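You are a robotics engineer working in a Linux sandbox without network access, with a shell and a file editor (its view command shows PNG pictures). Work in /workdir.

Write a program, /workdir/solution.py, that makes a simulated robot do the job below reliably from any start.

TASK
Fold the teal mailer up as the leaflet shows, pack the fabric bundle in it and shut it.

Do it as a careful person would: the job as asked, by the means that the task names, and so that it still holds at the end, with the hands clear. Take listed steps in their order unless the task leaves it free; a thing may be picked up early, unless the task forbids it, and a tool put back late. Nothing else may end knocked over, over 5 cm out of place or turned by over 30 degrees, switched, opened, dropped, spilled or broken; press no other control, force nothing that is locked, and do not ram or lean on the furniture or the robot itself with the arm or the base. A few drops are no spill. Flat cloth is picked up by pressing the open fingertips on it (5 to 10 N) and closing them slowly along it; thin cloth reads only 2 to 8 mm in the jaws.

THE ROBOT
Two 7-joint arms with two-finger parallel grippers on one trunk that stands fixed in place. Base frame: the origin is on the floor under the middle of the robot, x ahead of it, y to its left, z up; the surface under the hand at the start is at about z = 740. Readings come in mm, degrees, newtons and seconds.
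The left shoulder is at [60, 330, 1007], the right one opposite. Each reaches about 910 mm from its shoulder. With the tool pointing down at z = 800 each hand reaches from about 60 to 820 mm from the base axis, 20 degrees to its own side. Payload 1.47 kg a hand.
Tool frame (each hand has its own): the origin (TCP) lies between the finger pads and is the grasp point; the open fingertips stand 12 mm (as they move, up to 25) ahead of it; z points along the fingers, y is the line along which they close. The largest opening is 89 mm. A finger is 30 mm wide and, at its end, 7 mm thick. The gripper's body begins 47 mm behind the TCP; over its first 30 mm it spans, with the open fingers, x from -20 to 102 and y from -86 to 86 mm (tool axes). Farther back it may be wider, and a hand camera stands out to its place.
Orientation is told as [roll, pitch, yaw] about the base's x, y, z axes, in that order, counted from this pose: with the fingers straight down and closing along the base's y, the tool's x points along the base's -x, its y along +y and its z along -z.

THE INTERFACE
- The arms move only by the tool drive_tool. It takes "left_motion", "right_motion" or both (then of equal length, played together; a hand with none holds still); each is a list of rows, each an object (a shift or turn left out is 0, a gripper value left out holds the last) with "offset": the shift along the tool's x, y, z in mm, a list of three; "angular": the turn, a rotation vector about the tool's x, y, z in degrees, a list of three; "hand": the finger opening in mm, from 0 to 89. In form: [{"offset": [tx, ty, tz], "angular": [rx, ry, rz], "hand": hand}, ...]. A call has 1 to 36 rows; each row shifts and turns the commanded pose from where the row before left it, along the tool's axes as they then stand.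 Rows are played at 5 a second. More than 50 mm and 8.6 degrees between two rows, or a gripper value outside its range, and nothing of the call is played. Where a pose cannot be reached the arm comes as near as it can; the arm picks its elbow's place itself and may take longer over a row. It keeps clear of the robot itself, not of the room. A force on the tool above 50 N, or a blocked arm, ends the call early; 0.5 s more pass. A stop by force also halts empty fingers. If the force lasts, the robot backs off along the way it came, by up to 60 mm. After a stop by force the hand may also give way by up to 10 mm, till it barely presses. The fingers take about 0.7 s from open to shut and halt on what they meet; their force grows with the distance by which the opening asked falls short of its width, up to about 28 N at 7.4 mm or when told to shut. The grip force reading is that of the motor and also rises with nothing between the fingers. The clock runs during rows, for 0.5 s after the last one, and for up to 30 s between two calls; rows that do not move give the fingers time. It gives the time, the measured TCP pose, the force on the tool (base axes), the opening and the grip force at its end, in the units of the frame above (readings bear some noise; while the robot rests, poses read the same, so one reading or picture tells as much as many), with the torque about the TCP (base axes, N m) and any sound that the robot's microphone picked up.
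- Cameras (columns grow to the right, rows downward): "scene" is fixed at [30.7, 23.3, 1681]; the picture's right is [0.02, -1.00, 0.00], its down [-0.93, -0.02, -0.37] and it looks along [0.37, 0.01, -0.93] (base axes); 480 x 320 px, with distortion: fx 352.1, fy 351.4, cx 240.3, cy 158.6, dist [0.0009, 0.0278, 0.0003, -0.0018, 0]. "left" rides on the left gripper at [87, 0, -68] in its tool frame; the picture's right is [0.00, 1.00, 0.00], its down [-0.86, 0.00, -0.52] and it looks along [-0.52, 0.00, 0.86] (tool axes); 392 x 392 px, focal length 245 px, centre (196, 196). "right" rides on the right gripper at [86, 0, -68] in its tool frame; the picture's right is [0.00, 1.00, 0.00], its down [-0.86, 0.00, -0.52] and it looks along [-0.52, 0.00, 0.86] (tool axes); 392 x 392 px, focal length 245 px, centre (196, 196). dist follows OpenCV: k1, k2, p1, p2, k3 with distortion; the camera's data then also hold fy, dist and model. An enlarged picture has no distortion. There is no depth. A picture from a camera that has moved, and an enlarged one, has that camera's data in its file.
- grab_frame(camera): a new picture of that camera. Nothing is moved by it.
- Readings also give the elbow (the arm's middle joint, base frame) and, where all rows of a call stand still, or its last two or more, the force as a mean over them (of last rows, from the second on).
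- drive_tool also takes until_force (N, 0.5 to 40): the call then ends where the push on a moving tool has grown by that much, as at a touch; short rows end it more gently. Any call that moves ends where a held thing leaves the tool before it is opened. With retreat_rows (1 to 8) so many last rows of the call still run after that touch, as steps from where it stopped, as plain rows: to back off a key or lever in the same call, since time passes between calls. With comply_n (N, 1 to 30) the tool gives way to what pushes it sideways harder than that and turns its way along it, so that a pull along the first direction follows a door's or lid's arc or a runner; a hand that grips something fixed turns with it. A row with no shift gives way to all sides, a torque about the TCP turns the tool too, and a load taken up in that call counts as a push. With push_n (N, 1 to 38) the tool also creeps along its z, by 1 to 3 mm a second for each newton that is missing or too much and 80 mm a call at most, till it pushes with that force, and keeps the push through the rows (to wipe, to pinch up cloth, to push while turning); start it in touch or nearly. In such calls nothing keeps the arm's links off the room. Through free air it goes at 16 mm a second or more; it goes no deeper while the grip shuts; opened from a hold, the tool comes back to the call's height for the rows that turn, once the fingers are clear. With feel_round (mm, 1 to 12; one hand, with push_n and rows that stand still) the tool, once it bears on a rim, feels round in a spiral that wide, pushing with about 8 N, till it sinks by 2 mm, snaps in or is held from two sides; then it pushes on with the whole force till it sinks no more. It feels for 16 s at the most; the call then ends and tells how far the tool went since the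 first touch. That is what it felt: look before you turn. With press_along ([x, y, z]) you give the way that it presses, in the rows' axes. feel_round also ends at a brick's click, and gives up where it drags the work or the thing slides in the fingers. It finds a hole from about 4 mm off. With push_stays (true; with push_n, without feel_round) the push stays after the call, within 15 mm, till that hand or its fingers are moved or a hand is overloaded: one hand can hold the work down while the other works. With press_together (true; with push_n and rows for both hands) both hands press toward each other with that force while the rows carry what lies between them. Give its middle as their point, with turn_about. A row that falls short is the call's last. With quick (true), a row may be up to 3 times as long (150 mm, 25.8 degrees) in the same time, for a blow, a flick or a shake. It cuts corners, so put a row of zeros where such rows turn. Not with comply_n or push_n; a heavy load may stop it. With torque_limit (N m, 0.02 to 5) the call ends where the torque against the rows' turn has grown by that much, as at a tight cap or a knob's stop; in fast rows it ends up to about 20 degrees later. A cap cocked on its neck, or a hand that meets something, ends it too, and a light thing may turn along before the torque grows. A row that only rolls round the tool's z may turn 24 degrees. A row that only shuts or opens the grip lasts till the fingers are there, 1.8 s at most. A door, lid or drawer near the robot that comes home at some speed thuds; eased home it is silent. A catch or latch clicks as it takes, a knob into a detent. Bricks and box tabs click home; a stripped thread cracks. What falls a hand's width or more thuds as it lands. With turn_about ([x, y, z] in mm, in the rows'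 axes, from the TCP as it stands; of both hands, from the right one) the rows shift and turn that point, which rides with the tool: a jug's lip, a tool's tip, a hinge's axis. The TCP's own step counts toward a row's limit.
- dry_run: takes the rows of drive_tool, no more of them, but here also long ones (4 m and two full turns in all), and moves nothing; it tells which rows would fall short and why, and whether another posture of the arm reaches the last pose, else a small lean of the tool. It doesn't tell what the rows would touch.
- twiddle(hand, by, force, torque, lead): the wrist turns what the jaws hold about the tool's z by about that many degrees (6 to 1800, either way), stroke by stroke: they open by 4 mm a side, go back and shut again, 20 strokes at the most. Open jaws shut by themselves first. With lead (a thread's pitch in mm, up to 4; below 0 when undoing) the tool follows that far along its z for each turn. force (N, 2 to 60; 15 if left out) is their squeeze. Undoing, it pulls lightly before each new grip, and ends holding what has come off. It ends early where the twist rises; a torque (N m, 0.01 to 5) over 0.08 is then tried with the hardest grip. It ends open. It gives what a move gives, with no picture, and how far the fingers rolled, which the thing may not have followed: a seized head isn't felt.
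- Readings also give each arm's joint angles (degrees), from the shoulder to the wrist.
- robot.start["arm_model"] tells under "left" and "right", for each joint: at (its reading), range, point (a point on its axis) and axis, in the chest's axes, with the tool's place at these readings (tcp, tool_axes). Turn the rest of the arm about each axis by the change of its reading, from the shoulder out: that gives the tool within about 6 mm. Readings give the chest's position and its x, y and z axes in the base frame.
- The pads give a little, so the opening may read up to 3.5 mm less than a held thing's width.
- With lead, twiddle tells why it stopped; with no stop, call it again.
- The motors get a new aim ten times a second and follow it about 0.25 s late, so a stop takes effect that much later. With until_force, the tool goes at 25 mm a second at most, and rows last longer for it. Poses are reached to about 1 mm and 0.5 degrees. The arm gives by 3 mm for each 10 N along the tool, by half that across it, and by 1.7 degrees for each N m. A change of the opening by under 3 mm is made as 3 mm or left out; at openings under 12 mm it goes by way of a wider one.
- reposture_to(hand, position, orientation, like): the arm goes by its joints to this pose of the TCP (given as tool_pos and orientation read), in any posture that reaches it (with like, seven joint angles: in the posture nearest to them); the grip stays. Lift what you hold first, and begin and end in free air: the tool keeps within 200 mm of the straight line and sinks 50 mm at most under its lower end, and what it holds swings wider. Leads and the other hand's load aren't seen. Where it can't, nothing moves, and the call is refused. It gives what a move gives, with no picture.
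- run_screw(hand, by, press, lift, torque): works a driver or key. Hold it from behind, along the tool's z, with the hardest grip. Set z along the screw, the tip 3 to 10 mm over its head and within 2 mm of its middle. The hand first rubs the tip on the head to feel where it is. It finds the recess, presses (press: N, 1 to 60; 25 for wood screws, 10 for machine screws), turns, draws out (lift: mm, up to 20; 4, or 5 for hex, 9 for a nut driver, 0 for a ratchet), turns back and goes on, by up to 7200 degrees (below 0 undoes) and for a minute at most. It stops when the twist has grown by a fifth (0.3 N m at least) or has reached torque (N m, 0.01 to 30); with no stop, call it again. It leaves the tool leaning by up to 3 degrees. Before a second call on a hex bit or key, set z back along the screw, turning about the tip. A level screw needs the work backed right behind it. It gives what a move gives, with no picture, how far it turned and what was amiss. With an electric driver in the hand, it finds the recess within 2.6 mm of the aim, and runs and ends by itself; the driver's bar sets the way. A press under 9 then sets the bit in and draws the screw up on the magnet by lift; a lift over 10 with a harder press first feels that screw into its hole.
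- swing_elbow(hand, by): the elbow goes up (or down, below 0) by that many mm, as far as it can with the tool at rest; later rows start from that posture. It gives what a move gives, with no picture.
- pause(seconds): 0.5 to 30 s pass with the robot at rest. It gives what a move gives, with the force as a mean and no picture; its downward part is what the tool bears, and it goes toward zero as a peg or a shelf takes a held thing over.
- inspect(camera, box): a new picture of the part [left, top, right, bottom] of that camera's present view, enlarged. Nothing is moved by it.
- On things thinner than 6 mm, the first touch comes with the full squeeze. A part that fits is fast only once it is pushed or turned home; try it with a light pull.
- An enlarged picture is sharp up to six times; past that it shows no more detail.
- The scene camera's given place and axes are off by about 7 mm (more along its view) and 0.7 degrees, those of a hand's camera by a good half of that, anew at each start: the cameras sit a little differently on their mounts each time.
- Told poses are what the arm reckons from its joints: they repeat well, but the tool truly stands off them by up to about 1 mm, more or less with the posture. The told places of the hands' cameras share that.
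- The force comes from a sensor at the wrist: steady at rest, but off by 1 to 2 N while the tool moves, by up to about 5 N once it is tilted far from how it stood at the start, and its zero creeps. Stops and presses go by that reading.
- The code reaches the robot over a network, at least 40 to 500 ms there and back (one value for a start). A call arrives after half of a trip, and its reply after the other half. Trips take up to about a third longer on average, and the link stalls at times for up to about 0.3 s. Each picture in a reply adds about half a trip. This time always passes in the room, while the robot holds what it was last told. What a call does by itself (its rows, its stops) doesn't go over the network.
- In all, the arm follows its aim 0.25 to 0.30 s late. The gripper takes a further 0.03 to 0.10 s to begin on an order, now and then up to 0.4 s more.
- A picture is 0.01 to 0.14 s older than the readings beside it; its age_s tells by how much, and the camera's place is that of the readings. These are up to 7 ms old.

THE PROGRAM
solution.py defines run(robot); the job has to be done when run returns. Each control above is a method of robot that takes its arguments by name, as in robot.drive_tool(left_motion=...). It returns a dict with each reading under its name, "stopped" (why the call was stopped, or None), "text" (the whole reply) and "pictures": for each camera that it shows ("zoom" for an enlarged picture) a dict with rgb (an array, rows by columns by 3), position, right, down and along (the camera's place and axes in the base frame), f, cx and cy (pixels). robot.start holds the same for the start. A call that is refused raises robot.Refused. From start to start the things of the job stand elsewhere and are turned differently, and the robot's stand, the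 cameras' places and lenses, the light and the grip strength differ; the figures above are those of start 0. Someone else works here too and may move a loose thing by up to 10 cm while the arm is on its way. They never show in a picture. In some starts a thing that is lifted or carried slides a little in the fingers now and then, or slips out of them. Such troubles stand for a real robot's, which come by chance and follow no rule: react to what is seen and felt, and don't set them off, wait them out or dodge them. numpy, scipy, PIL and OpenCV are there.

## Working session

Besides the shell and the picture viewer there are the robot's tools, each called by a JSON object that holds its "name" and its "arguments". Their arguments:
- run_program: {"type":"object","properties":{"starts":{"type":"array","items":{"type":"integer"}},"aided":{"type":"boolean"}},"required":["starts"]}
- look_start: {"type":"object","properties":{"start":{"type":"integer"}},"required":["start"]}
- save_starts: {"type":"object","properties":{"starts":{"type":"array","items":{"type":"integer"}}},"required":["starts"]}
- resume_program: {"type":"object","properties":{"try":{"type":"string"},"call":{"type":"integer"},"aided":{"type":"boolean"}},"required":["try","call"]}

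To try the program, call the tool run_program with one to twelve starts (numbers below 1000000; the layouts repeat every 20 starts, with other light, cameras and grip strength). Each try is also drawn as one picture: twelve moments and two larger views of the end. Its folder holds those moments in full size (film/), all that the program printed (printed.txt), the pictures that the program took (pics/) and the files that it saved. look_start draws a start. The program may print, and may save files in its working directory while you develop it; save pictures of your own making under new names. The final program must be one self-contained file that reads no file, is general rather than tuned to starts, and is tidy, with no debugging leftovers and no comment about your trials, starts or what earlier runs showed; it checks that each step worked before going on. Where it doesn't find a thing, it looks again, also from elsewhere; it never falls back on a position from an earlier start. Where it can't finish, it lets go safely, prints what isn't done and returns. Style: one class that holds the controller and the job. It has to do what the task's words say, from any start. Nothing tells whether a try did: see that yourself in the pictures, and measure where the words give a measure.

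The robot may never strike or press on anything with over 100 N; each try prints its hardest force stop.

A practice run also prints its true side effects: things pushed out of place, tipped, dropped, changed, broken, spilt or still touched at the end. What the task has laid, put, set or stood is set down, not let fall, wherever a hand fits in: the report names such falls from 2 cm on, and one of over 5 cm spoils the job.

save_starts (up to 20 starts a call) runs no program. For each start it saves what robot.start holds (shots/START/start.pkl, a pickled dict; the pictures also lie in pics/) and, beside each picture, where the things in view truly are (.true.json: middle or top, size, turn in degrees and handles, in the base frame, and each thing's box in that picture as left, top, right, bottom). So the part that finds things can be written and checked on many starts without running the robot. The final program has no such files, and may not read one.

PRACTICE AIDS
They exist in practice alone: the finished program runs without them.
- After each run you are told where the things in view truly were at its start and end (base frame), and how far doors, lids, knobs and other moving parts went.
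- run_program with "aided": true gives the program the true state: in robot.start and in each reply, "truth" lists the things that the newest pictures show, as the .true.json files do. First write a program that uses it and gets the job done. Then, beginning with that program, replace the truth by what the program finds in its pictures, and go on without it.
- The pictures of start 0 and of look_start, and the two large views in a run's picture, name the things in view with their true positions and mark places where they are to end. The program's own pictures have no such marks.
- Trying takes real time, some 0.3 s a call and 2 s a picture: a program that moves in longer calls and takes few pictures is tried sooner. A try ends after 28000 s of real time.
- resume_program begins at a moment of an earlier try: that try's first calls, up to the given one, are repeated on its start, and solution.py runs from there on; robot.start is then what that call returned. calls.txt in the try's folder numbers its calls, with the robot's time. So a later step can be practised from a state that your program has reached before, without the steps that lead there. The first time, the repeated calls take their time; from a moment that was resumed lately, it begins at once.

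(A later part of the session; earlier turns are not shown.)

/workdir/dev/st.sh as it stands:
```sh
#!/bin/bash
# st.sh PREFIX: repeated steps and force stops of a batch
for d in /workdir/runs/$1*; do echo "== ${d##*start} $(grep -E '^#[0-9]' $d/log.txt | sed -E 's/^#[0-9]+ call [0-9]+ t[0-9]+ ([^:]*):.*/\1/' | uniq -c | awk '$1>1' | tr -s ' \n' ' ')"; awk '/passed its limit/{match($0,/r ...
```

{"name": "run_program", "arguments": {"starts": [63,69,61,79,75,74], "aided": true}}

```text
start 63: the program ran to its end; ended at 826 s after 326 calls; force stops 0; side effects: none; picture: runs/066_start63/film.png
truly, at the start (base frame, mm): teal mailer middle [351.0, 117.0, 741.0], turned -124.0 degrees; fabric bundle middle [409.0, -164.0, 755.0], turned 4.0 degrees; teal mailer inside top [354.0, 114.0, 743.0], turned -124.0 degrees; teal mailer right lid wing middle [417.0, -61.0, 741.0], turned to 0.0 degrees (shut 90.0, open 0.0); teal mailer right back ear middle [344.0, -28.0, 741.0], turned to 0.0 degrees (shut 90.0, open 0.0); teal mailer tuck flap middle [537.0, -11.0, 741.0], turned to -0.0 degrees (shut 90.0, open 0.0); teal mailer lid middle [477.0, 30.0, 741.0], turned to -0.0 degrees (shut 90.0, open 0.0); teal mailer left front ear middle [358.0, 261.0, 741.0], turned to -0.0 degrees (shut 90.0, open 0.0); teal mailer left outer wall middle [423.0, 221.0, 741.0], turned to 0.0 degrees (shut 90.0, open 0.0); teal mailer left wall top middle [438.0, 243.0, 741.0], turned to 0.0 degrees (shut 90.0, open 0.0); teal mailer left inner wall middle [453.0, 265.0, 741.0], turned to 0.0 degrees (shut 90.0, open 0.0); teal mailer right inner wall middle [249.0, -32.0, 741.0], turned to 0.0 degrees (shut 90.0, open 0.0); teal mailer right wall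 top middle [264.0, -10.0, 741.0], turned to 0.0 degrees (shut 90.0, open 0.0); teal mailer right outer wall middle [279.0, 12.0, 741.0], turned to 0.0 degrees (shut 90.0, open 0.0); teal mailer back wall middle [415.0, 73.0, 741.0], turned to -0.0 degrees (shut 90.0, open 0.0); teal mailer front wall middle [287.0, 160.0, 741.0], turned to 0.0 degrees (shut 90.0, open 0.0)
truly, at the end (base frame, mm): teal mailer inside top [373.0, -1.0, 743.0], turned -90.0 degrees; teal mailer left wall top middle [369.0, 99.0, 789.0], turned to 89.0 degrees (shut 90.0, open 0.0); teal mailer left lid wing middle [369.0, 92.0, 769.0], turned to 88.6 degrees (shut 90.0, open 0.0); teal mailer right wall top middle [369.0, -101.0, 789.0], turned to 86.8 degrees (shut 90.0, open 0.0); teal mailer left outer wall middle [369.0, 103.0, 765.0], turned to 89.4 degrees (shut 90.0, open 0.0); teal mailer left inner wall middle [369.0, 96.0, 766.0], turned to 90.1 degrees (shut 90.0, open 0.0); teal mailer lid middle [369.0, -1.0, 786.0], turned to 91.1 degrees (shut 90.0, open 0.0); teal mailer right lid wing middle [368.0, -93.0, 769.0], turned to 88.6 degrees (shut 90.0, open 0.0); teal mailer right outer wall middle [369.0, -104.0, 765.0], turned to 89.4 degrees (shut 90.0, open 0.0); teal mailer right inner wall middle [369.0, -97.0, 766.0], turned to 92.3 degrees (shut 90.0, open 0.0); teal mailer back wall middle [422.0, -1.0, 765.0], turned to 91.4 degrees (shut 90.0, open 0.0); teal mailer front wall middle [315.0, -1.0, 765.0], turned to 89.1 degrees (shut 90.0, open 0.0); leaflet middle [714.0, 35.0, 873.0], turned -104.0 degrees
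truly, parts that move: teal mailer right lid wing turns from 90 (shut) to 0 (open) degrees: 0 at the start, 0 to 88.6 on the way, 88.6 at the end; teal mailer right back ear turns from 90 (shut) to 0 (open) degrees: 0 at the start, -67.5 to 122.1 on the way, 89.5 at the end; teal mailer tuck flap turns from 90 (shut) to 0 (open) degrees: -0 at the start, -1.8 to 116.1 on the way, 88.3 at the end; teal mailer lid turns from 90 (shut) to 0 (open) degrees: -0 at the start, -18.5 to 91.1 on the way, 91.1 at the end; teal mailer left front ear turns from 90 (shut) to 0 (open) degrees: -0 at the start, -72.2 to 153.7 on the way, 89.4 at the end; teal mailer left outer wall turns from 90 (shut) to 0 (open) degrees: 0 at the start, 0 to 90.6 on the way, 89.4 at the end; teal mailer left wall top turns from 90 (shut) to 0 (open) degrees: 0 at the start, 0 to 90.6 on the way, 89 at the end; teal mailer left inner wall turns from 90 (shut) to 0 (open) degrees: 0 at the start, 0 to 110 on the way, 90.1 at the end
The mailer is folded, packed and shut.

start 69: the program ran to its end; ended at 756 s after 321 calls; force stops 0; side effects: none; picture: runs/066_start69/film.png
truly, at the start (base frame, mm): teal mailer middle [334.0, 140.0, 741.0], turned -72.0 degrees; fabric bundle middle [457.0, -162.0, 755.0], turned -6.0 degrees; teal mailer inside top [338.0, 142.0, 743.0], turned -72.0 degrees; teal mailer left lid wing middle [449.0, 291.0, 741.0], turned to 0.0 degrees (shut 90.0, open 0.0); teal mailer tuck flap middle [549.0, 208.0, 741.0], turned to -0.0 degrees (shut 90.0, open 0.0); teal mailer lid middle [480.0, 187.0, 741.0], turned to -0.0 degrees (shut 90.0, open 0.0); teal mailer left back ear middle [370.0, 281.0, 741.0], turned to 0.0 degrees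 (shut 90.0, open 0.0); teal mailer back wall middle [408.0, 164.0, 741.0], turned to -0.0 degrees (shut 90.0, open 0.0); teal mailer right inner wall middle [388.0, -31.0, 741.0], turned to 0.0 degrees (shut 90.0, open 0.0); teal mailer right wall top middle [380.0, -6.0, 741.0], turned to 0.0 degrees (shut 90.0, open 0.0); leaflet middle [705.0, 73.0, 873.0], turned -102.0 degrees; teal mailer right lid wing middle [515.0, 83.0, 741.0], turned to 0.0 degrees (shut 90.0, open 0.0); teal mailer right back ear middle [444.0, 46.0, 741.0], turned to 0.0 degrees (shut 90.0, open 0.0); teal mailer right outer wall middle [372.0, 19.0, 741.0], turned to 0.0 degrees (shut 90.0, open 0.0); teal mailer left outer wall middle [296.0, 261.0, 741.0], turned to 0.0 degrees (shut 90.0, open 0.0); teal mailer left wall top middle [288.0, 287.0, 741.0], turned to 0.0 degrees (shut 90.0, open 0.0)
truly, at the end (base frame, mm): teal mailer inside top [371.0, 0.0, 743.0], turned -90.0 degrees; teal mailer left wall top middle [367.0, 101.0, 789.0], turned to 86.7 degrees (shut 90.0, open 0.0); teal mailer left lid wing middle [367.0, 93.0, 769.0], turned to 88.6 degrees (shut 90.0, open 0.0); teal mailer right wall top middle [366.0, -100.0, 789.0], turned to 88.7 degrees (shut 90.0, open 0.0); teal mailer left outer wall middle [368.0, 104.0, 765.0], turned to 89.4 degrees (shut 90.0, open 0.0); teal mailer left inner wall middle [367.0, 97.0, 766.0], turned to 92.4 degrees (shut 90.0, open 0.0); teal mailer lid middle [367.0, 0.0, 786.0], turned to 91.2 degrees (shut 90.0, open 0.0); teal mailer right lid wing middle [366.0, -92.0, 769.0], turned to 88.6 degrees (shut 90.0, open 0.0); teal mailer right outer wall middle [366.0, -103.0, 765.0], turned to 89.4 degrees (shut 90.0, open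 0.0); teal mailer right inner wall middle [366.0, -96.0, 766.0], turned to 90.4 degrees (shut 90.0, open 0.0); teal mailer back wall middle [420.0, 0.0, 765.0], turned to 91.4 degrees (shut 90.0, open 0.0); teal mailer front wall middle [312.0, 1.0, 765.0], turned to 89.1 degrees (shut 90.0, open 0.0); teal mailer tuck flap middle [315.0, 1.0, 764.0], turned to 88.3 degrees (shut 90.0, open 0.0); leaflet middle [705.0, 73.0, 873.0], turned -102.0 degrees
truly, parts that move: teal mailer left lid wing turns from 90 (shut) to 0 (open) degrees: 0 at the start, 0 to 88.6 on the way, 88.6 at the end; teal mailer tuck flap turns from 90 (shut) to 0 (open) degrees: -0 at the start, -0.1 to 115.5 on the way, 88.3 at the end; teal mailer lid turns from 90 (shut) to 0 (open) degrees: -0 at the start, -17.1 to 91.2 on the way, 91.2 at the end; teal mailer left back ear turns from 90 (shut) to 0 (open) degrees: 0 at the start, -68 to 119.2 on the way, 89.4 at the end; teal mailer back wall turns from 90 (shut) to 0 (open) degrees: -0 at the start, -0 to 160.6 on the way, 91.4 at the end; teal mailer right inner wall turns from 90 (shut) to 0 (open) degrees: 0 at the start, 0 to 109.8 on the way, 90.4 at the end; teal mailer right wall top turns from 90 (shut) to 0 (open) degrees: 0 at the start, -0.4 to 98.9 on the way, 88.7 at the end; teal mailer right lid wing turns from 90 (shut) to 0 (open) degrees: 0 at the start, 0 to 88.6 on the way, 88.6 at the end
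The mailer is folded, packed and shut.

start 61: the program ran to its end; ended at 780 s after 324 calls; force stops 0; side effects: none; picture: runs/066_start61/film.png
truly, at the start (base frame, mm): teal mailer middle [352.0, 102.0, 741.0], turned -91.0 degrees; fabric bundle middle [412.0, -163.0, 755.0], turned 81.0 degrees; teal mailer inside top [356.0, 102.0, 743.0], turned -91.0 degrees; teal mailer left lid wing middle [510.0, 207.0, 741.0], turned to 0.0 degrees (shut 90.0, open 0.0); teal mailer left back ear middle [432.0, 223.0, 741.0], turned to 0.0 degrees (shut 90.0, open 0.0); teal mailer left wall top middle [356.0, 256.0, 741.0], turned to 0.0 degrees (shut 90.0, open 0.0); teal mailer left outer wall middle [355.0, 229.0, 741.0], turned to 0.0 degrees (shut 90.0, open 0.0); teal mailer left inner wall middle [357.0, 282.0, 741.0], turned to 0.0 degrees (shut 90.0, open 0.0); leaflet middle [703.0, 189.0, 873.0], turned -83.0 degrees; teal mailer lid middle [506.0, 98.0, 741.0], turned to -0.0 degrees (shut 90.0, open 0.0); teal mailer back wall middle [430.0, 100.0, 741.0], turned to -0.0 degrees (shut 90.0, open 0.0); teal mailer tuck flap middle [578.0, 96.0, 741.0], turned to -0.0 degrees (shut 90.0, open 0.0); teal mailer left front ear middle [279.0, 227.0, 741.0], turned to -0.0 degrees (shut 90.0, open 0.0); teal mailer right inner wall middle [348.0, -78.0, 741.0], turned to 0.0 degrees (shut 90.0, open 0.0); teal mailer right back ear middle [425.0, -23.0, 741.0], turned to 0.0 degrees (shut 90.0, open 0.0); teal mailer right wall top middle [348.0, -52.0, 741.0], turned to 0.0 degrees (shut 90.0, open 0.0)
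truly, at the end (base frame, mm): teal mailer left wall top middle [364.0, 102.0, 788.0], turned to 91.1 degrees (shut 90.0, open 0.0); teal mailer left lid wing middle [363.0, 94.0, 769.0], turned to 88.6 degrees (shut 90.0, open 0.0); teal mailer left outer wall middle [364.0, 105.0, 765.0], turned to 89.4 degrees (shut 90.0, open 0.0); teal mailer right wall top middle [367.0, -99.0, 789.0], turned to 87.3 degrees (shut 90.0, open 0.0); teal mailer left inner wall middle [364.0, 98.0, 765.0], turned to 88.0 degrees (shut 90.0, open 0.0); teal mailer lid middle [366.0, 2.0, 786.0], turned to 90.9 degrees (shut 90.0, open 0.0); teal mailer right lid wing middle [366.0, -91.0, 769.0], turned to 89.3 degrees (shut 90.0, open 0.0); teal mailer right outer wall middle [367.0, -102.0, 765.0], turned to 89.4 degrees (shut 90.0, open 0.0); teal mailer right inner wall middle [367.0, -95.0, 766.0], turned to 91.8 degrees (shut 90.0, open 0.0); teal mailer back wall middle [419.0, 2.0, 765.0], turned to 91.6 degrees (shut 90.0, open 0.0); teal mailer front wall middle [311.0, 1.0, 765.0], turned to 88.9 degrees (shut 90.0, open 0.0); teal mailer tuck flap middle [314.0, 1.0, 764.0], turned to 88.5 degrees (shut 90.0, open 0.0); leaflet middle [703.0, 189.0, 873.0], turned -83.0 degrees
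truly, parts that move: teal mailer left lid wing turns from 90 (shut) to 0 (open) degrees: 0 at the start, 0 to 88.6 on the way, 88.6 at the end; teal mailer left back ear turns from 90 (shut) to 0 (open) degrees: 0 at the start, -75.2 to 115.9 on the way, 89.4 at the end; teal mailer left wall top turns from 90 (shut) to 0 (open) degrees: 0 at the start, 0 to 92.7 on the way, 91.1 at the end; teal mailer left outer wall turns from 90 (shut) to 0 (open) degrees: 0 at the start, 0 to 90.6 on the way, 89.4 at the end; teal mailer left inner wall turns from 90 (shut) to 0 (open) degrees: 0 at the start, 0 to 108.9 on the way, 88 at the end; teal mailer lid turns from 90 (shut) to 0 (open) degrees: -0 at the start, -17.9 to 90.9 on the way, 90.9 at the end; teal mailer back wall turns from 90 (shut) to 0 (open) degrees: -0 at the start, -0 to 162 on the way, 91.6 at the end; teal mailer tuck flap turns from 90 (shut) to 0 (open) degrees: -0 at the start, -1.2 to 118.6 on the way, 88.5 at the end
The mailer is folded, packed and shut.

start 79: the program ran to its end; ended at 771 s after 313 calls; force stops 0; side effects: none; picture: runs/066_start79/film.png
truly, at the start (base frame, mm): teal mailer middle [361.0, 239.0, 741.0], turned -126.0 degrees; fabric bundle middle [351.0, -84.0, 755.0], turned -120.0 degrees; teal mailer inside top [364.0, 237.0, 743.0], turned -126.0 degrees; teal mailer right lid wing middle [422.0, 60.0, 741.0], turned to 0.0 degrees (shut 90.0, open 0.0); teal mailer tuck flap middle [543.0, 106.0, 741.0], turned to -0.0 degrees (shut 90.0, open 0.0); teal mailer lid middle [485.0, 149.0, 741.0], turned to -0.0 degrees (shut 90.0, open 0.0); teal mailer right back ear middle [350.0, 95.0, 741.0], turned to 0.0 degrees (shut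 90.0, open 0.0); teal mailer back wall middle [424.0, 193.0, 741.0], turned to -0.0 degrees (shut 90.0, open 0.0); teal mailer right outer wall middle [286.0, 137.0, 741.0], turned to 0.0 degrees (shut 90.0, open 0.0); teal mailer right wall top middle [270.0, 115.0, 741.0], turned to 0.0 degrees (shut 90.0, open 0.0); teal mailer right inner wall middle [255.0, 94.0, 741.0], turned to 0.0 degrees (shut 90.0, open 0.0); teal mailer left lid wing middle [550.0, 236.0, 741.0], turned to 0.0 degrees (shut 90.0, open 0.0); teal mailer left front ear middle [372.0, 384.0, 741.0], turned to -0.0 degrees (shut 90.0, open 0.0); teal mailer left outer wall middle [436.0, 342.0, 741.0], turned to 0.0 degrees (shut 90.0, open 0.0); teal mailer left wall top middle [452.0, 364.0, 741.0], turned to 0.0 degrees (shut 90.0, open 0.0); teal mailer left inner wall middle [467.0, 385.0, 741.0], turned to 0.0 degrees (shut 90.0, open 0.0)
truly, at the end (base frame, mm): teal mailer inside top [372.0, -1.0, 743.0], turned -89.0 degrees; teal mailer left wall top middle [366.0, 99.0, 789.0], turned to 90.2 degrees (shut 90.0, open 0.0); teal mailer left lid wing middle [366.0, 91.0, 769.0], turned to 88.6 degrees (shut 90.0, open 0.0); teal mailer right wall top middle [370.0, -101.0, 789.0], turned to 88.8 degrees (shut 90.0, open 0.0); teal mailer left outer wall middle [366.0, 102.0, 765.0], turned to 89.4 degrees (shut 90.0, open 0.0); teal mailer left inner wall middle [366.0, 95.0, 765.0], turned to 88.9 degrees (shut 90.0, open 0.0); teal mailer lid middle [368.0, -1.0, 786.0], turned to 91.1 degrees (shut 90.0, open 0.0); teal mailer right lid wing middle [369.0, -93.0, 769.0], turned to 88.6 degrees (shut 90.0, open 0.0); teal mailer right outer wall middle [370.0, -105.0, 765.0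], turned to 89.4 degrees (shut 90.0, open 0.0); teal mailer right inner wall middle [370.0, -97.0, 766.0], turned to 90.3 degrees (shut 90.0, open 0.0); teal mailer back wall middle [421.0, 0.0, 765.0], turned to 91.4 degrees (shut 90.0, open 0.0); teal mailer front wall middle [314.0, -2.0, 765.0], turned to 89.1 degrees (shut 90.0, open 0.0); teal mailer tuck flap middle [317.0, -2.0, 764.0], turned to 88.3 degrees (shut 90.0, open 0.0); leaflet middle [762.0, 208.0, 873.0], turned -92.0 degrees
truly, parts that move: teal mailer right lid wing turns from 90 (shut) to 0 (open) degrees: 0 at the start, 0 to 88.6 on the way, 88.6 at the end; teal mailer tuck flap turns from 90 (shut) to 0 (open) degrees: -0 at the start, -0.2 to 111.8 on the way, 88.3 at the end; teal mailer lid turns from 90 (shut) to 0 (open) degrees: -0 at the start, -18.5 to 91.1 on the way, 91.1 at the end; teal mailer right back ear turns from 90 (shut) to 0 (open) degrees: 0 at the start, -63.4 to 118.4 on the way, 89.5 at the end; teal mailer back wall turns from 90 (shut) to 0 (open) degrees: -0 at the start, -0 to 159.3 on the way, 91.4 at the end; teal mailer right outer wall turns from 90 (shut) to 0 (open) degrees: 0 at the start, -0.7 to 90.6 on the way, 89.4 at the end; teal mailer right wall top turns from 90 (shut) to 0 (open) degrees: 0 at the start, -0.4 to 98.9 on the way, 88.8 at the end; teal mailer right inner wall turns from 90 (shut) to 0 (open) degrees: 0 at the start, 0 to 108.7 on the way, 90.3 at the end
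The mailer is folded, packed and shut.

start 75: the program ran to its end; ended at 786 s after 296 calls; force stops 1, the hardest at 50 N; side effects: none; picture: runs/066_start75/film.png
truly, at the start (base frame, mm): teal mailer middle [398.0, 80.0, 741.0], turned -92.0 degrees; fabric bundle middle [529.0, -235.0, 755.0], turned 160.0 degrees; teal mailer inside top [402.0, 80.0, 743.0], turned -92.0 degrees; teal mailer left outer wall middle [402.0, 207.0, 741.0], turned to 0.0 degrees (shut 90.0, open 0.0); teal mailer left wall top middle [403.0, 234.0, 741.0], turned to 0.0 degrees (shut 90.0, open 0.0); teal mailer right lid wing middle [549.0, -34.0, 741.0], turned to 0.0 degrees (shut 90.0, open 0.0); teal mailer left inner wall middle [403.0, 260.0, 741.0], turned to 0.0 degrees (shut 90.0, open 0.0); teal mailer left back ear middle [478.0, 201.0, 741.0], turned to 0.0 degrees (shut 90.0, open 0.0); teal mailer right back ear middle [470.0, -45.0, 741.0], turned to 0.0 degrees (shut 90.0, open 0.0); teal mailer left front ear middle [325.0, 206.0, 741.0], turned to -0.0 degrees (shut 90.0, open 0.0); teal mailer right inner wall middle [392.0, -100.0, 741.0], turned to 0.0 degrees (shut 90.0, open 0.0); teal mailer back wall middle [475.0, 78.0, 741.0], turned to -0.0 degrees (shut 90.0, open 0.0); teal mailer left lid wing middle [556.0, 184.0, 741.0], turned to 0.0 degrees (shut 90.0, open 0.0); teal mailer right wall top middle [393.0, -74.0, 741.0], turned to 0.0 degrees (shut 90.0, open 0.0); teal mailer front wall middle [320.0, 83.0, 741.0], turned to 0.0 degrees (shut 90.0, open 0.0); teal mailer right outer wall middle [394.0, -47.0, 741.0], turned to 0.0 degrees (shut 90.0, open 0.0)
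truly, at the end (base frame, mm): teal mailer inside top [372.0, -2.0, 743.0], turned -90.0 degrees; teal mailer left wall top middle [368.0, 98.0, 789.0], turned to 87.6 degrees (shut 90.0, open 0.0); teal mailer left lid wing middle [367.0, 89.0, 769.0], turned to 93.2 degrees (shut 90.0, open 0.0); teal mailer right wall top middle [369.0, -102.0, 789.0], turned to 90.5 degrees (shut 90.0, open 0.0); teal mailer left outer wall middle [368.0, 102.0, 765.0], turned to 89.4 degrees (shut 90.0, open 0.0); teal mailer left inner wall middle [368.0, 95.0, 766.0], turned to 91.5 degrees (shut 90.0, open 0.0); teal mailer lid middle [368.0, -2.0, 786.0], turned to 91.0 degrees (shut 90.0, open 0.0); teal mailer right lid wing middle [368.0, -94.0, 769.0], turned to 88.7 degrees (shut 90.0, open 0.0); teal mailer right outer wall middle [369.0, -105.0, 765.0], turned to 89.4 degrees (shut 90.0, open 0.0); teal mailer right inner wall middle [369.0, -98.0, 765.0], turned to 88.6 degrees (shut 90.0, open 0.0); teal mailer back wall middle [422.0, -2.0, 765.0], turned to 91.6 degrees (shut 90.0, open 0.0); teal mailer front wall middle [314.0, -2.0, 765.0], turned to 88.9 degrees (shut 90.0, open 0.0); teal mailer tuck flap middle [317.0, -2.0, 764.0], turned to 88.5 degrees (shut 90.0, open 0.0); leaflet middle [779.0, 83.0, 873.0], turned -101.0 degrees
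truly, parts that move: teal mailer left outer wall turns from 90 (shut) to 0 (open) degrees: 0 at the start, 0 to 90.6 on the way, 89.4 at the end; teal mailer left wall top turns from 90 (shut) to 0 (open) degrees: 0 at the start, 0 to 89.2 on the way, 87.6 at the end; teal mailer right lid wing turns from 90 (shut) to 0 (open) degrees: 0 at the start, 0 to 88.8 on the way, 88.7 at the end; teal mailer left inner wall turns from 90 (shut) to 0 (open) degrees: 0 at the start, 0 to 107.3 on the way, 91.5 at the end; teal mailer left back ear turns from 90 (shut) to 0 (open) degrees: 0 at the start, -67.3 to 118.3 on the way, 89.4 at the end; teal mailer right back ear turns from 90 (shut) to 0 (open) degrees: 0 at the start, -67.3 to 119.4 on the way, 89.4 at the end; teal mailer left front ear turns from 90 (shut) to 0 (open) degrees: -0 at the start, -70.2 to 152.2 on the way, 89.4 at the end; teal mailer right inner wall turns from 90 (shut) to 0 (open) degrees: 0 at the start, 0 to 101.2 on the way, 88.6 at the end
The mailer is folded, packed and shut.

start 74: the program ran to its end; ended at 815 s after 335 calls; force stops 0; side effects: none; picture: runs/066_start74/film.png
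truly, at the start (base frame, mm): teal mailer middle [391.0, 93.0, 741.0], turned -93.0 degrees; fabric bundle middle [498.0, -133.0, 755.0], turned 166.0 degrees; teal mailer inside top [395.0, 93.0, 743.0], turned -93.0 degrees; teal mailer left lid wing middle [552.0, 194.0, 741.0], turned to 0.0 degrees (shut 90.0, open 0.0); teal mailer right inner wall middle [382.0, -86.0, 741.0], turned to 0.0 degrees (shut 90.0, open 0.0); teal mailer left back ear middle [474.0, 212.0, 741.0], turned to 0.0 degrees (shut 90.0, open 0.0); teal mailer right wall top middle [383.0, -60.0, 741.0], turned to 0.0 degrees (shut 90.0, open 0.0); teal mailer right back ear middle [461.0, -34.0, 741.0], turned to 0.0 degrees (shut 90.0, open 0.0); teal mailer right outer wall middle [385.0, -33.0, 741.0], turned to 0.0 degrees (shut 90.0, open 0.0); teal mailer left inner wall middle [401.0, 273.0, 741.0], turned to 0.0 degrees (shut 90.0, open 0.0); leaflet middle [797.0, 184.0, 873.0], turned -86.0 degrees; teal mailer left wall top middle [399.0, 247.0, 741.0], turned to 0.0 degrees (shut 90.0, open 0.0); teal mailer right lid wing middle [540.0, -23.0, 741.0], turned to 0.0 degrees (shut 90.0, open 0.0); teal mailer left outer wall middle [398.0, 220.0, 741.0], turned to 0.0 degrees (shut 90.0, open 0.0); teal mailer right front ear middle [309.0, -26.0, 741.0], turned to -0.0 degrees (shut 90.0, open 0.0); teal mailer lid middle [545.0, 85.0, 741.0], turned to -0.0 degrees (shut 90.0, open 0.0)
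truly, at the end (base frame, mm): teal mailer inside top [381.0, 1.0, 743.0], turned -90.0 degrees; teal mailer left wall top middle [377.0, 101.0, 789.0], turned to 87.4 degrees (shut 90.0, open 0.0); teal mailer left lid wing middle [376.0, 94.0, 769.0], turned to 88.6 degrees (shut 90.0, open 0.0); teal mailer right wall top middle [377.0, -99.0, 789.0], turned to 87.2 degrees (shut 90.0, open 0.0); teal mailer left outer wall middle [377.0, 105.0, 765.0], turned to 89.4 degrees (shut 90.0, open 0.0); teal mailer left inner wall middle [377.0, 98.0, 766.0], turned to 91.7 degrees (shut 90.0, open 0.0); teal mailer lid middle [377.0, 1.0, 786.0], turned to 91.1 degrees (shut 90.0, open 0.0); teal mailer right lid wing middle [376.0, -91.0, 769.0], turned to 88.6 degrees (shut 90.0, open 0.0); teal mailer right outer wall middle [377.0, -102.0, 765.0], turned to 89.4 degrees (shut 90.0, open 0.0); teal mailer right inner wall middle [377.0, -95.0, 766.0], turned to 91.9 degrees (shut 90.0, open 0.0); teal mailer back wall middle [430.0, 1.0, 765.0], turned to 91.5 degrees (shut 90.0, open 0.0); teal mailer front wall middle [322.0, 1.0, 765.0], turned to 89.0 degrees (shut 90.0, open 0.0); teal mailer tuck flap middle [325.0, 1.0, 764.0], turned to 88.4 degrees (shut 90.0, open 0.0); leaflet middle [797.0, 184.0, 873.0], turned -86.0 degrees
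truly, parts that move: teal mailer left lid wing turns from 90 (shut) to 0 (open) degrees: 0 at the start, 0 to 88.6 on the way, 88.6 at the end; teal mailer right inner wall turns from 90 (shut) to 0 (open) degrees: 0 at the start, 0 to 109.5 on the way, 91.9 at the end; teal mailer left back ear turns from 90 (shut) to 0 (open) degrees: 0 at the start, -60.7 to 120.4 on the way, 89.4 at the end; teal mailer right wall top turns from 90 (shut) to 0 (open) degrees: 0 at the start, -0.4 to 98.9 on the way, 87.2 at the end; teal mailer right back ear turns from 90 (shut) to 0 (open) degrees: 0 at the start, -60.7 to 122.3 on the way, 89.5 at the end; teal mailer right outer wall turns from 90 (shut) to 0 (open) degrees: 0 at the start, -0.5 to 90.6 on the way, 89.4 at the end; teal mailer left inner wall turns from 90 (shut) to 0 (open) degrees: 0 at the start, 0 to 104.4 on the way, 91.7 at the end; teal mailer left wall top turns from 90 (shut) to 0 (open) degrees: 0 at the start, 0 to 88.8 on the way, 87.4 at the end
The mailer is folded, packed and shut.
```

```bash
cd /workdir; cp -r job dev/job_066; dev/st.sh 066; cat runs/066*/printed.txt; grep -h "shut the lid:\|square the walls:\|carry the mailer out:" runs/066*/log.txt | cut -c1-150
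```

```text
== 61 
== 63 
== 69 
== 74 
== 75 
 row 7 (right 155 roll_side H[-10. 100.3 17.9]F[0.3 -2.8 0.3]g10 O[-16.8 -38.5 4.7]F[-0.6 1. 18.3]g0
== 79 
The mailer is folded, packed and shut.
The mailer is folded, packed and shut.
The mailer is folded, packed and shut.
The mailer is folded, packed and shut.
The mailer is folded, packed and shut.
The mailer is folded, packed and shut.
#8 call 112 t241 carry the mailer out: place [363.5   1.9   0. ] err [-0.5  0.9  0. ] match 0.96 FW=90 BW=93 LFE=-37 LBE=-36 RBE=-36
#12 call 175 t409 square the walls: place [364.3   0.7   0. ] err [-0.7  0.8  0. ] match 0.85 FW=90 BW=92 LFE=84(-8) LBE=88(-7) LOW=38(+4) LWT=16(-6) 
#23 call 324 t779 shut the lid: place [364.    2.2   0.8] err [-1.2  0.6 -0. ] match 0.98 FW=89 BW=92 L=91 T=88 LW=89(-4) LOW=89 LWT=91(-3) LIW=88 RW=
#8 call 115 t253 carry the mailer out: place [364.6   1.6  -0.1] err [-0.4  0.8 -0.1] match 0.95 FW=90 BW=92 LFE=-35 LBE=-34 RBE=-34
#12 call 171 t420 square the walls: place [365.    0.3  -0.2] err [-1.   1.4 -0.2] match 0.87 FW=90 BW=92 LFE=85(-5) LBE=88(-8) LOW=40 LWT=15(-5) LIW=
#23 call 326 t825 shut the lid: place [368.2   0.6  -0.1] err [-0.8  1.4 -0.1] match 0.98 FW=89 BW=91 L=91 T=88 LW=89(-3) LOW=89 LWT=89 LIW=90 RW=89(-
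#8 call 109 t228 carry the mailer out: place [364.    0.7   0.1] err [-2.  -0.5 -0.4] match 0.94 FW=88 BW=92 LFE=-30 LBE=-34 RBE=-34
#12 call 165 t382 square the walls: place [363.6   1.3   0.1] err [-2.5 -0.4 -0.2] match 0.85 FW=88 BW=92(-3) L=1(+3) LFE=83 LBE=88(-7) LOW=40 LWT=15(
#23 call 321 t756 shut the lid: place [364.   -0.   -0.6] err [-3.  -0.4 -0.1] match 0.97 FW=89 BW=91 L=91 T=88 LW=89(-3) LOW=89 LWT=87 LIW=92(-3) RW=
#8 call 130 t269 carry the mailer out: place [366.8   1.4  -0.1] err [0.  0.4 0.2] match 0.95 FW=86 BW=92 LFE=-32 LBE=-33 RBE=-33
#12 call 186 t431 square the walls: place [365.9   1.1   0. ] err [-0.1  0.2  0. ] match 0.86 FW=87 BW=92 LFE=81(-3) LBE=88(-7) LOW=39(+3) LWT=8(+3) L
#23 call 335 t814 shut the lid: place [376.9   1.7  -0. ] err [-0.1  0.7 -0. ] match 0.97 FW=89 BW=92 L=91 T=88 LW=89(-3) LOW=89 LWT=87 LIW=92(-3) RW=
#7 call 93 t223 carry the mailer out: place [365.5   1.4   0.1] err [-0.7 -0.  -0.2] match 0.95 FW=88 BW=93 LFE=-33 LBE=-35 RBE=-35
#11 call 147 t388 square the walls: place [364.6   0.6   0. ] err [-0.4  0.6  0. ] match 0.86 FW=88 BW=92 LFE=82 LBE=88(-9) LOW=40 LWT=14(-4) LIW=4(+5
#22 call 296 t785 shut the lid: place [367.3  -1.4   0.3] err [-0.9  0.6  0. ] match 0.97 FW=89 BW=92 L=91 T=88 LW=93 LOW=89 LWT=88 LIW=92 RW=89 ROW=8
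#8 call 106 t242 carry the mailer out: place [364.1   1.6   0.2] err [-0.9 -0.  -0.4] match 0.95 FW=89 BW=92 LFE=-35 LBE=-33 RBE=-33
#12 call 162 t402 square the walls: place [363.8   0.5   0.4] err [-1.2  0.1 -0.1] match 0.86 FW=89 BW=92 LFE=84(-4) LBE=88(-7) LOW=40 LWT=14(-3) LIW=
#23 call 313 t771 shut the lid: place [366.7  -1.3   0.9] err [-1.3 -0.3 -0.2] match 0.98 FW=89 BW=91 L=91 T=88 LW=89 LOW=89 LWT=90 LIW=89 RW=89(-4) R
```

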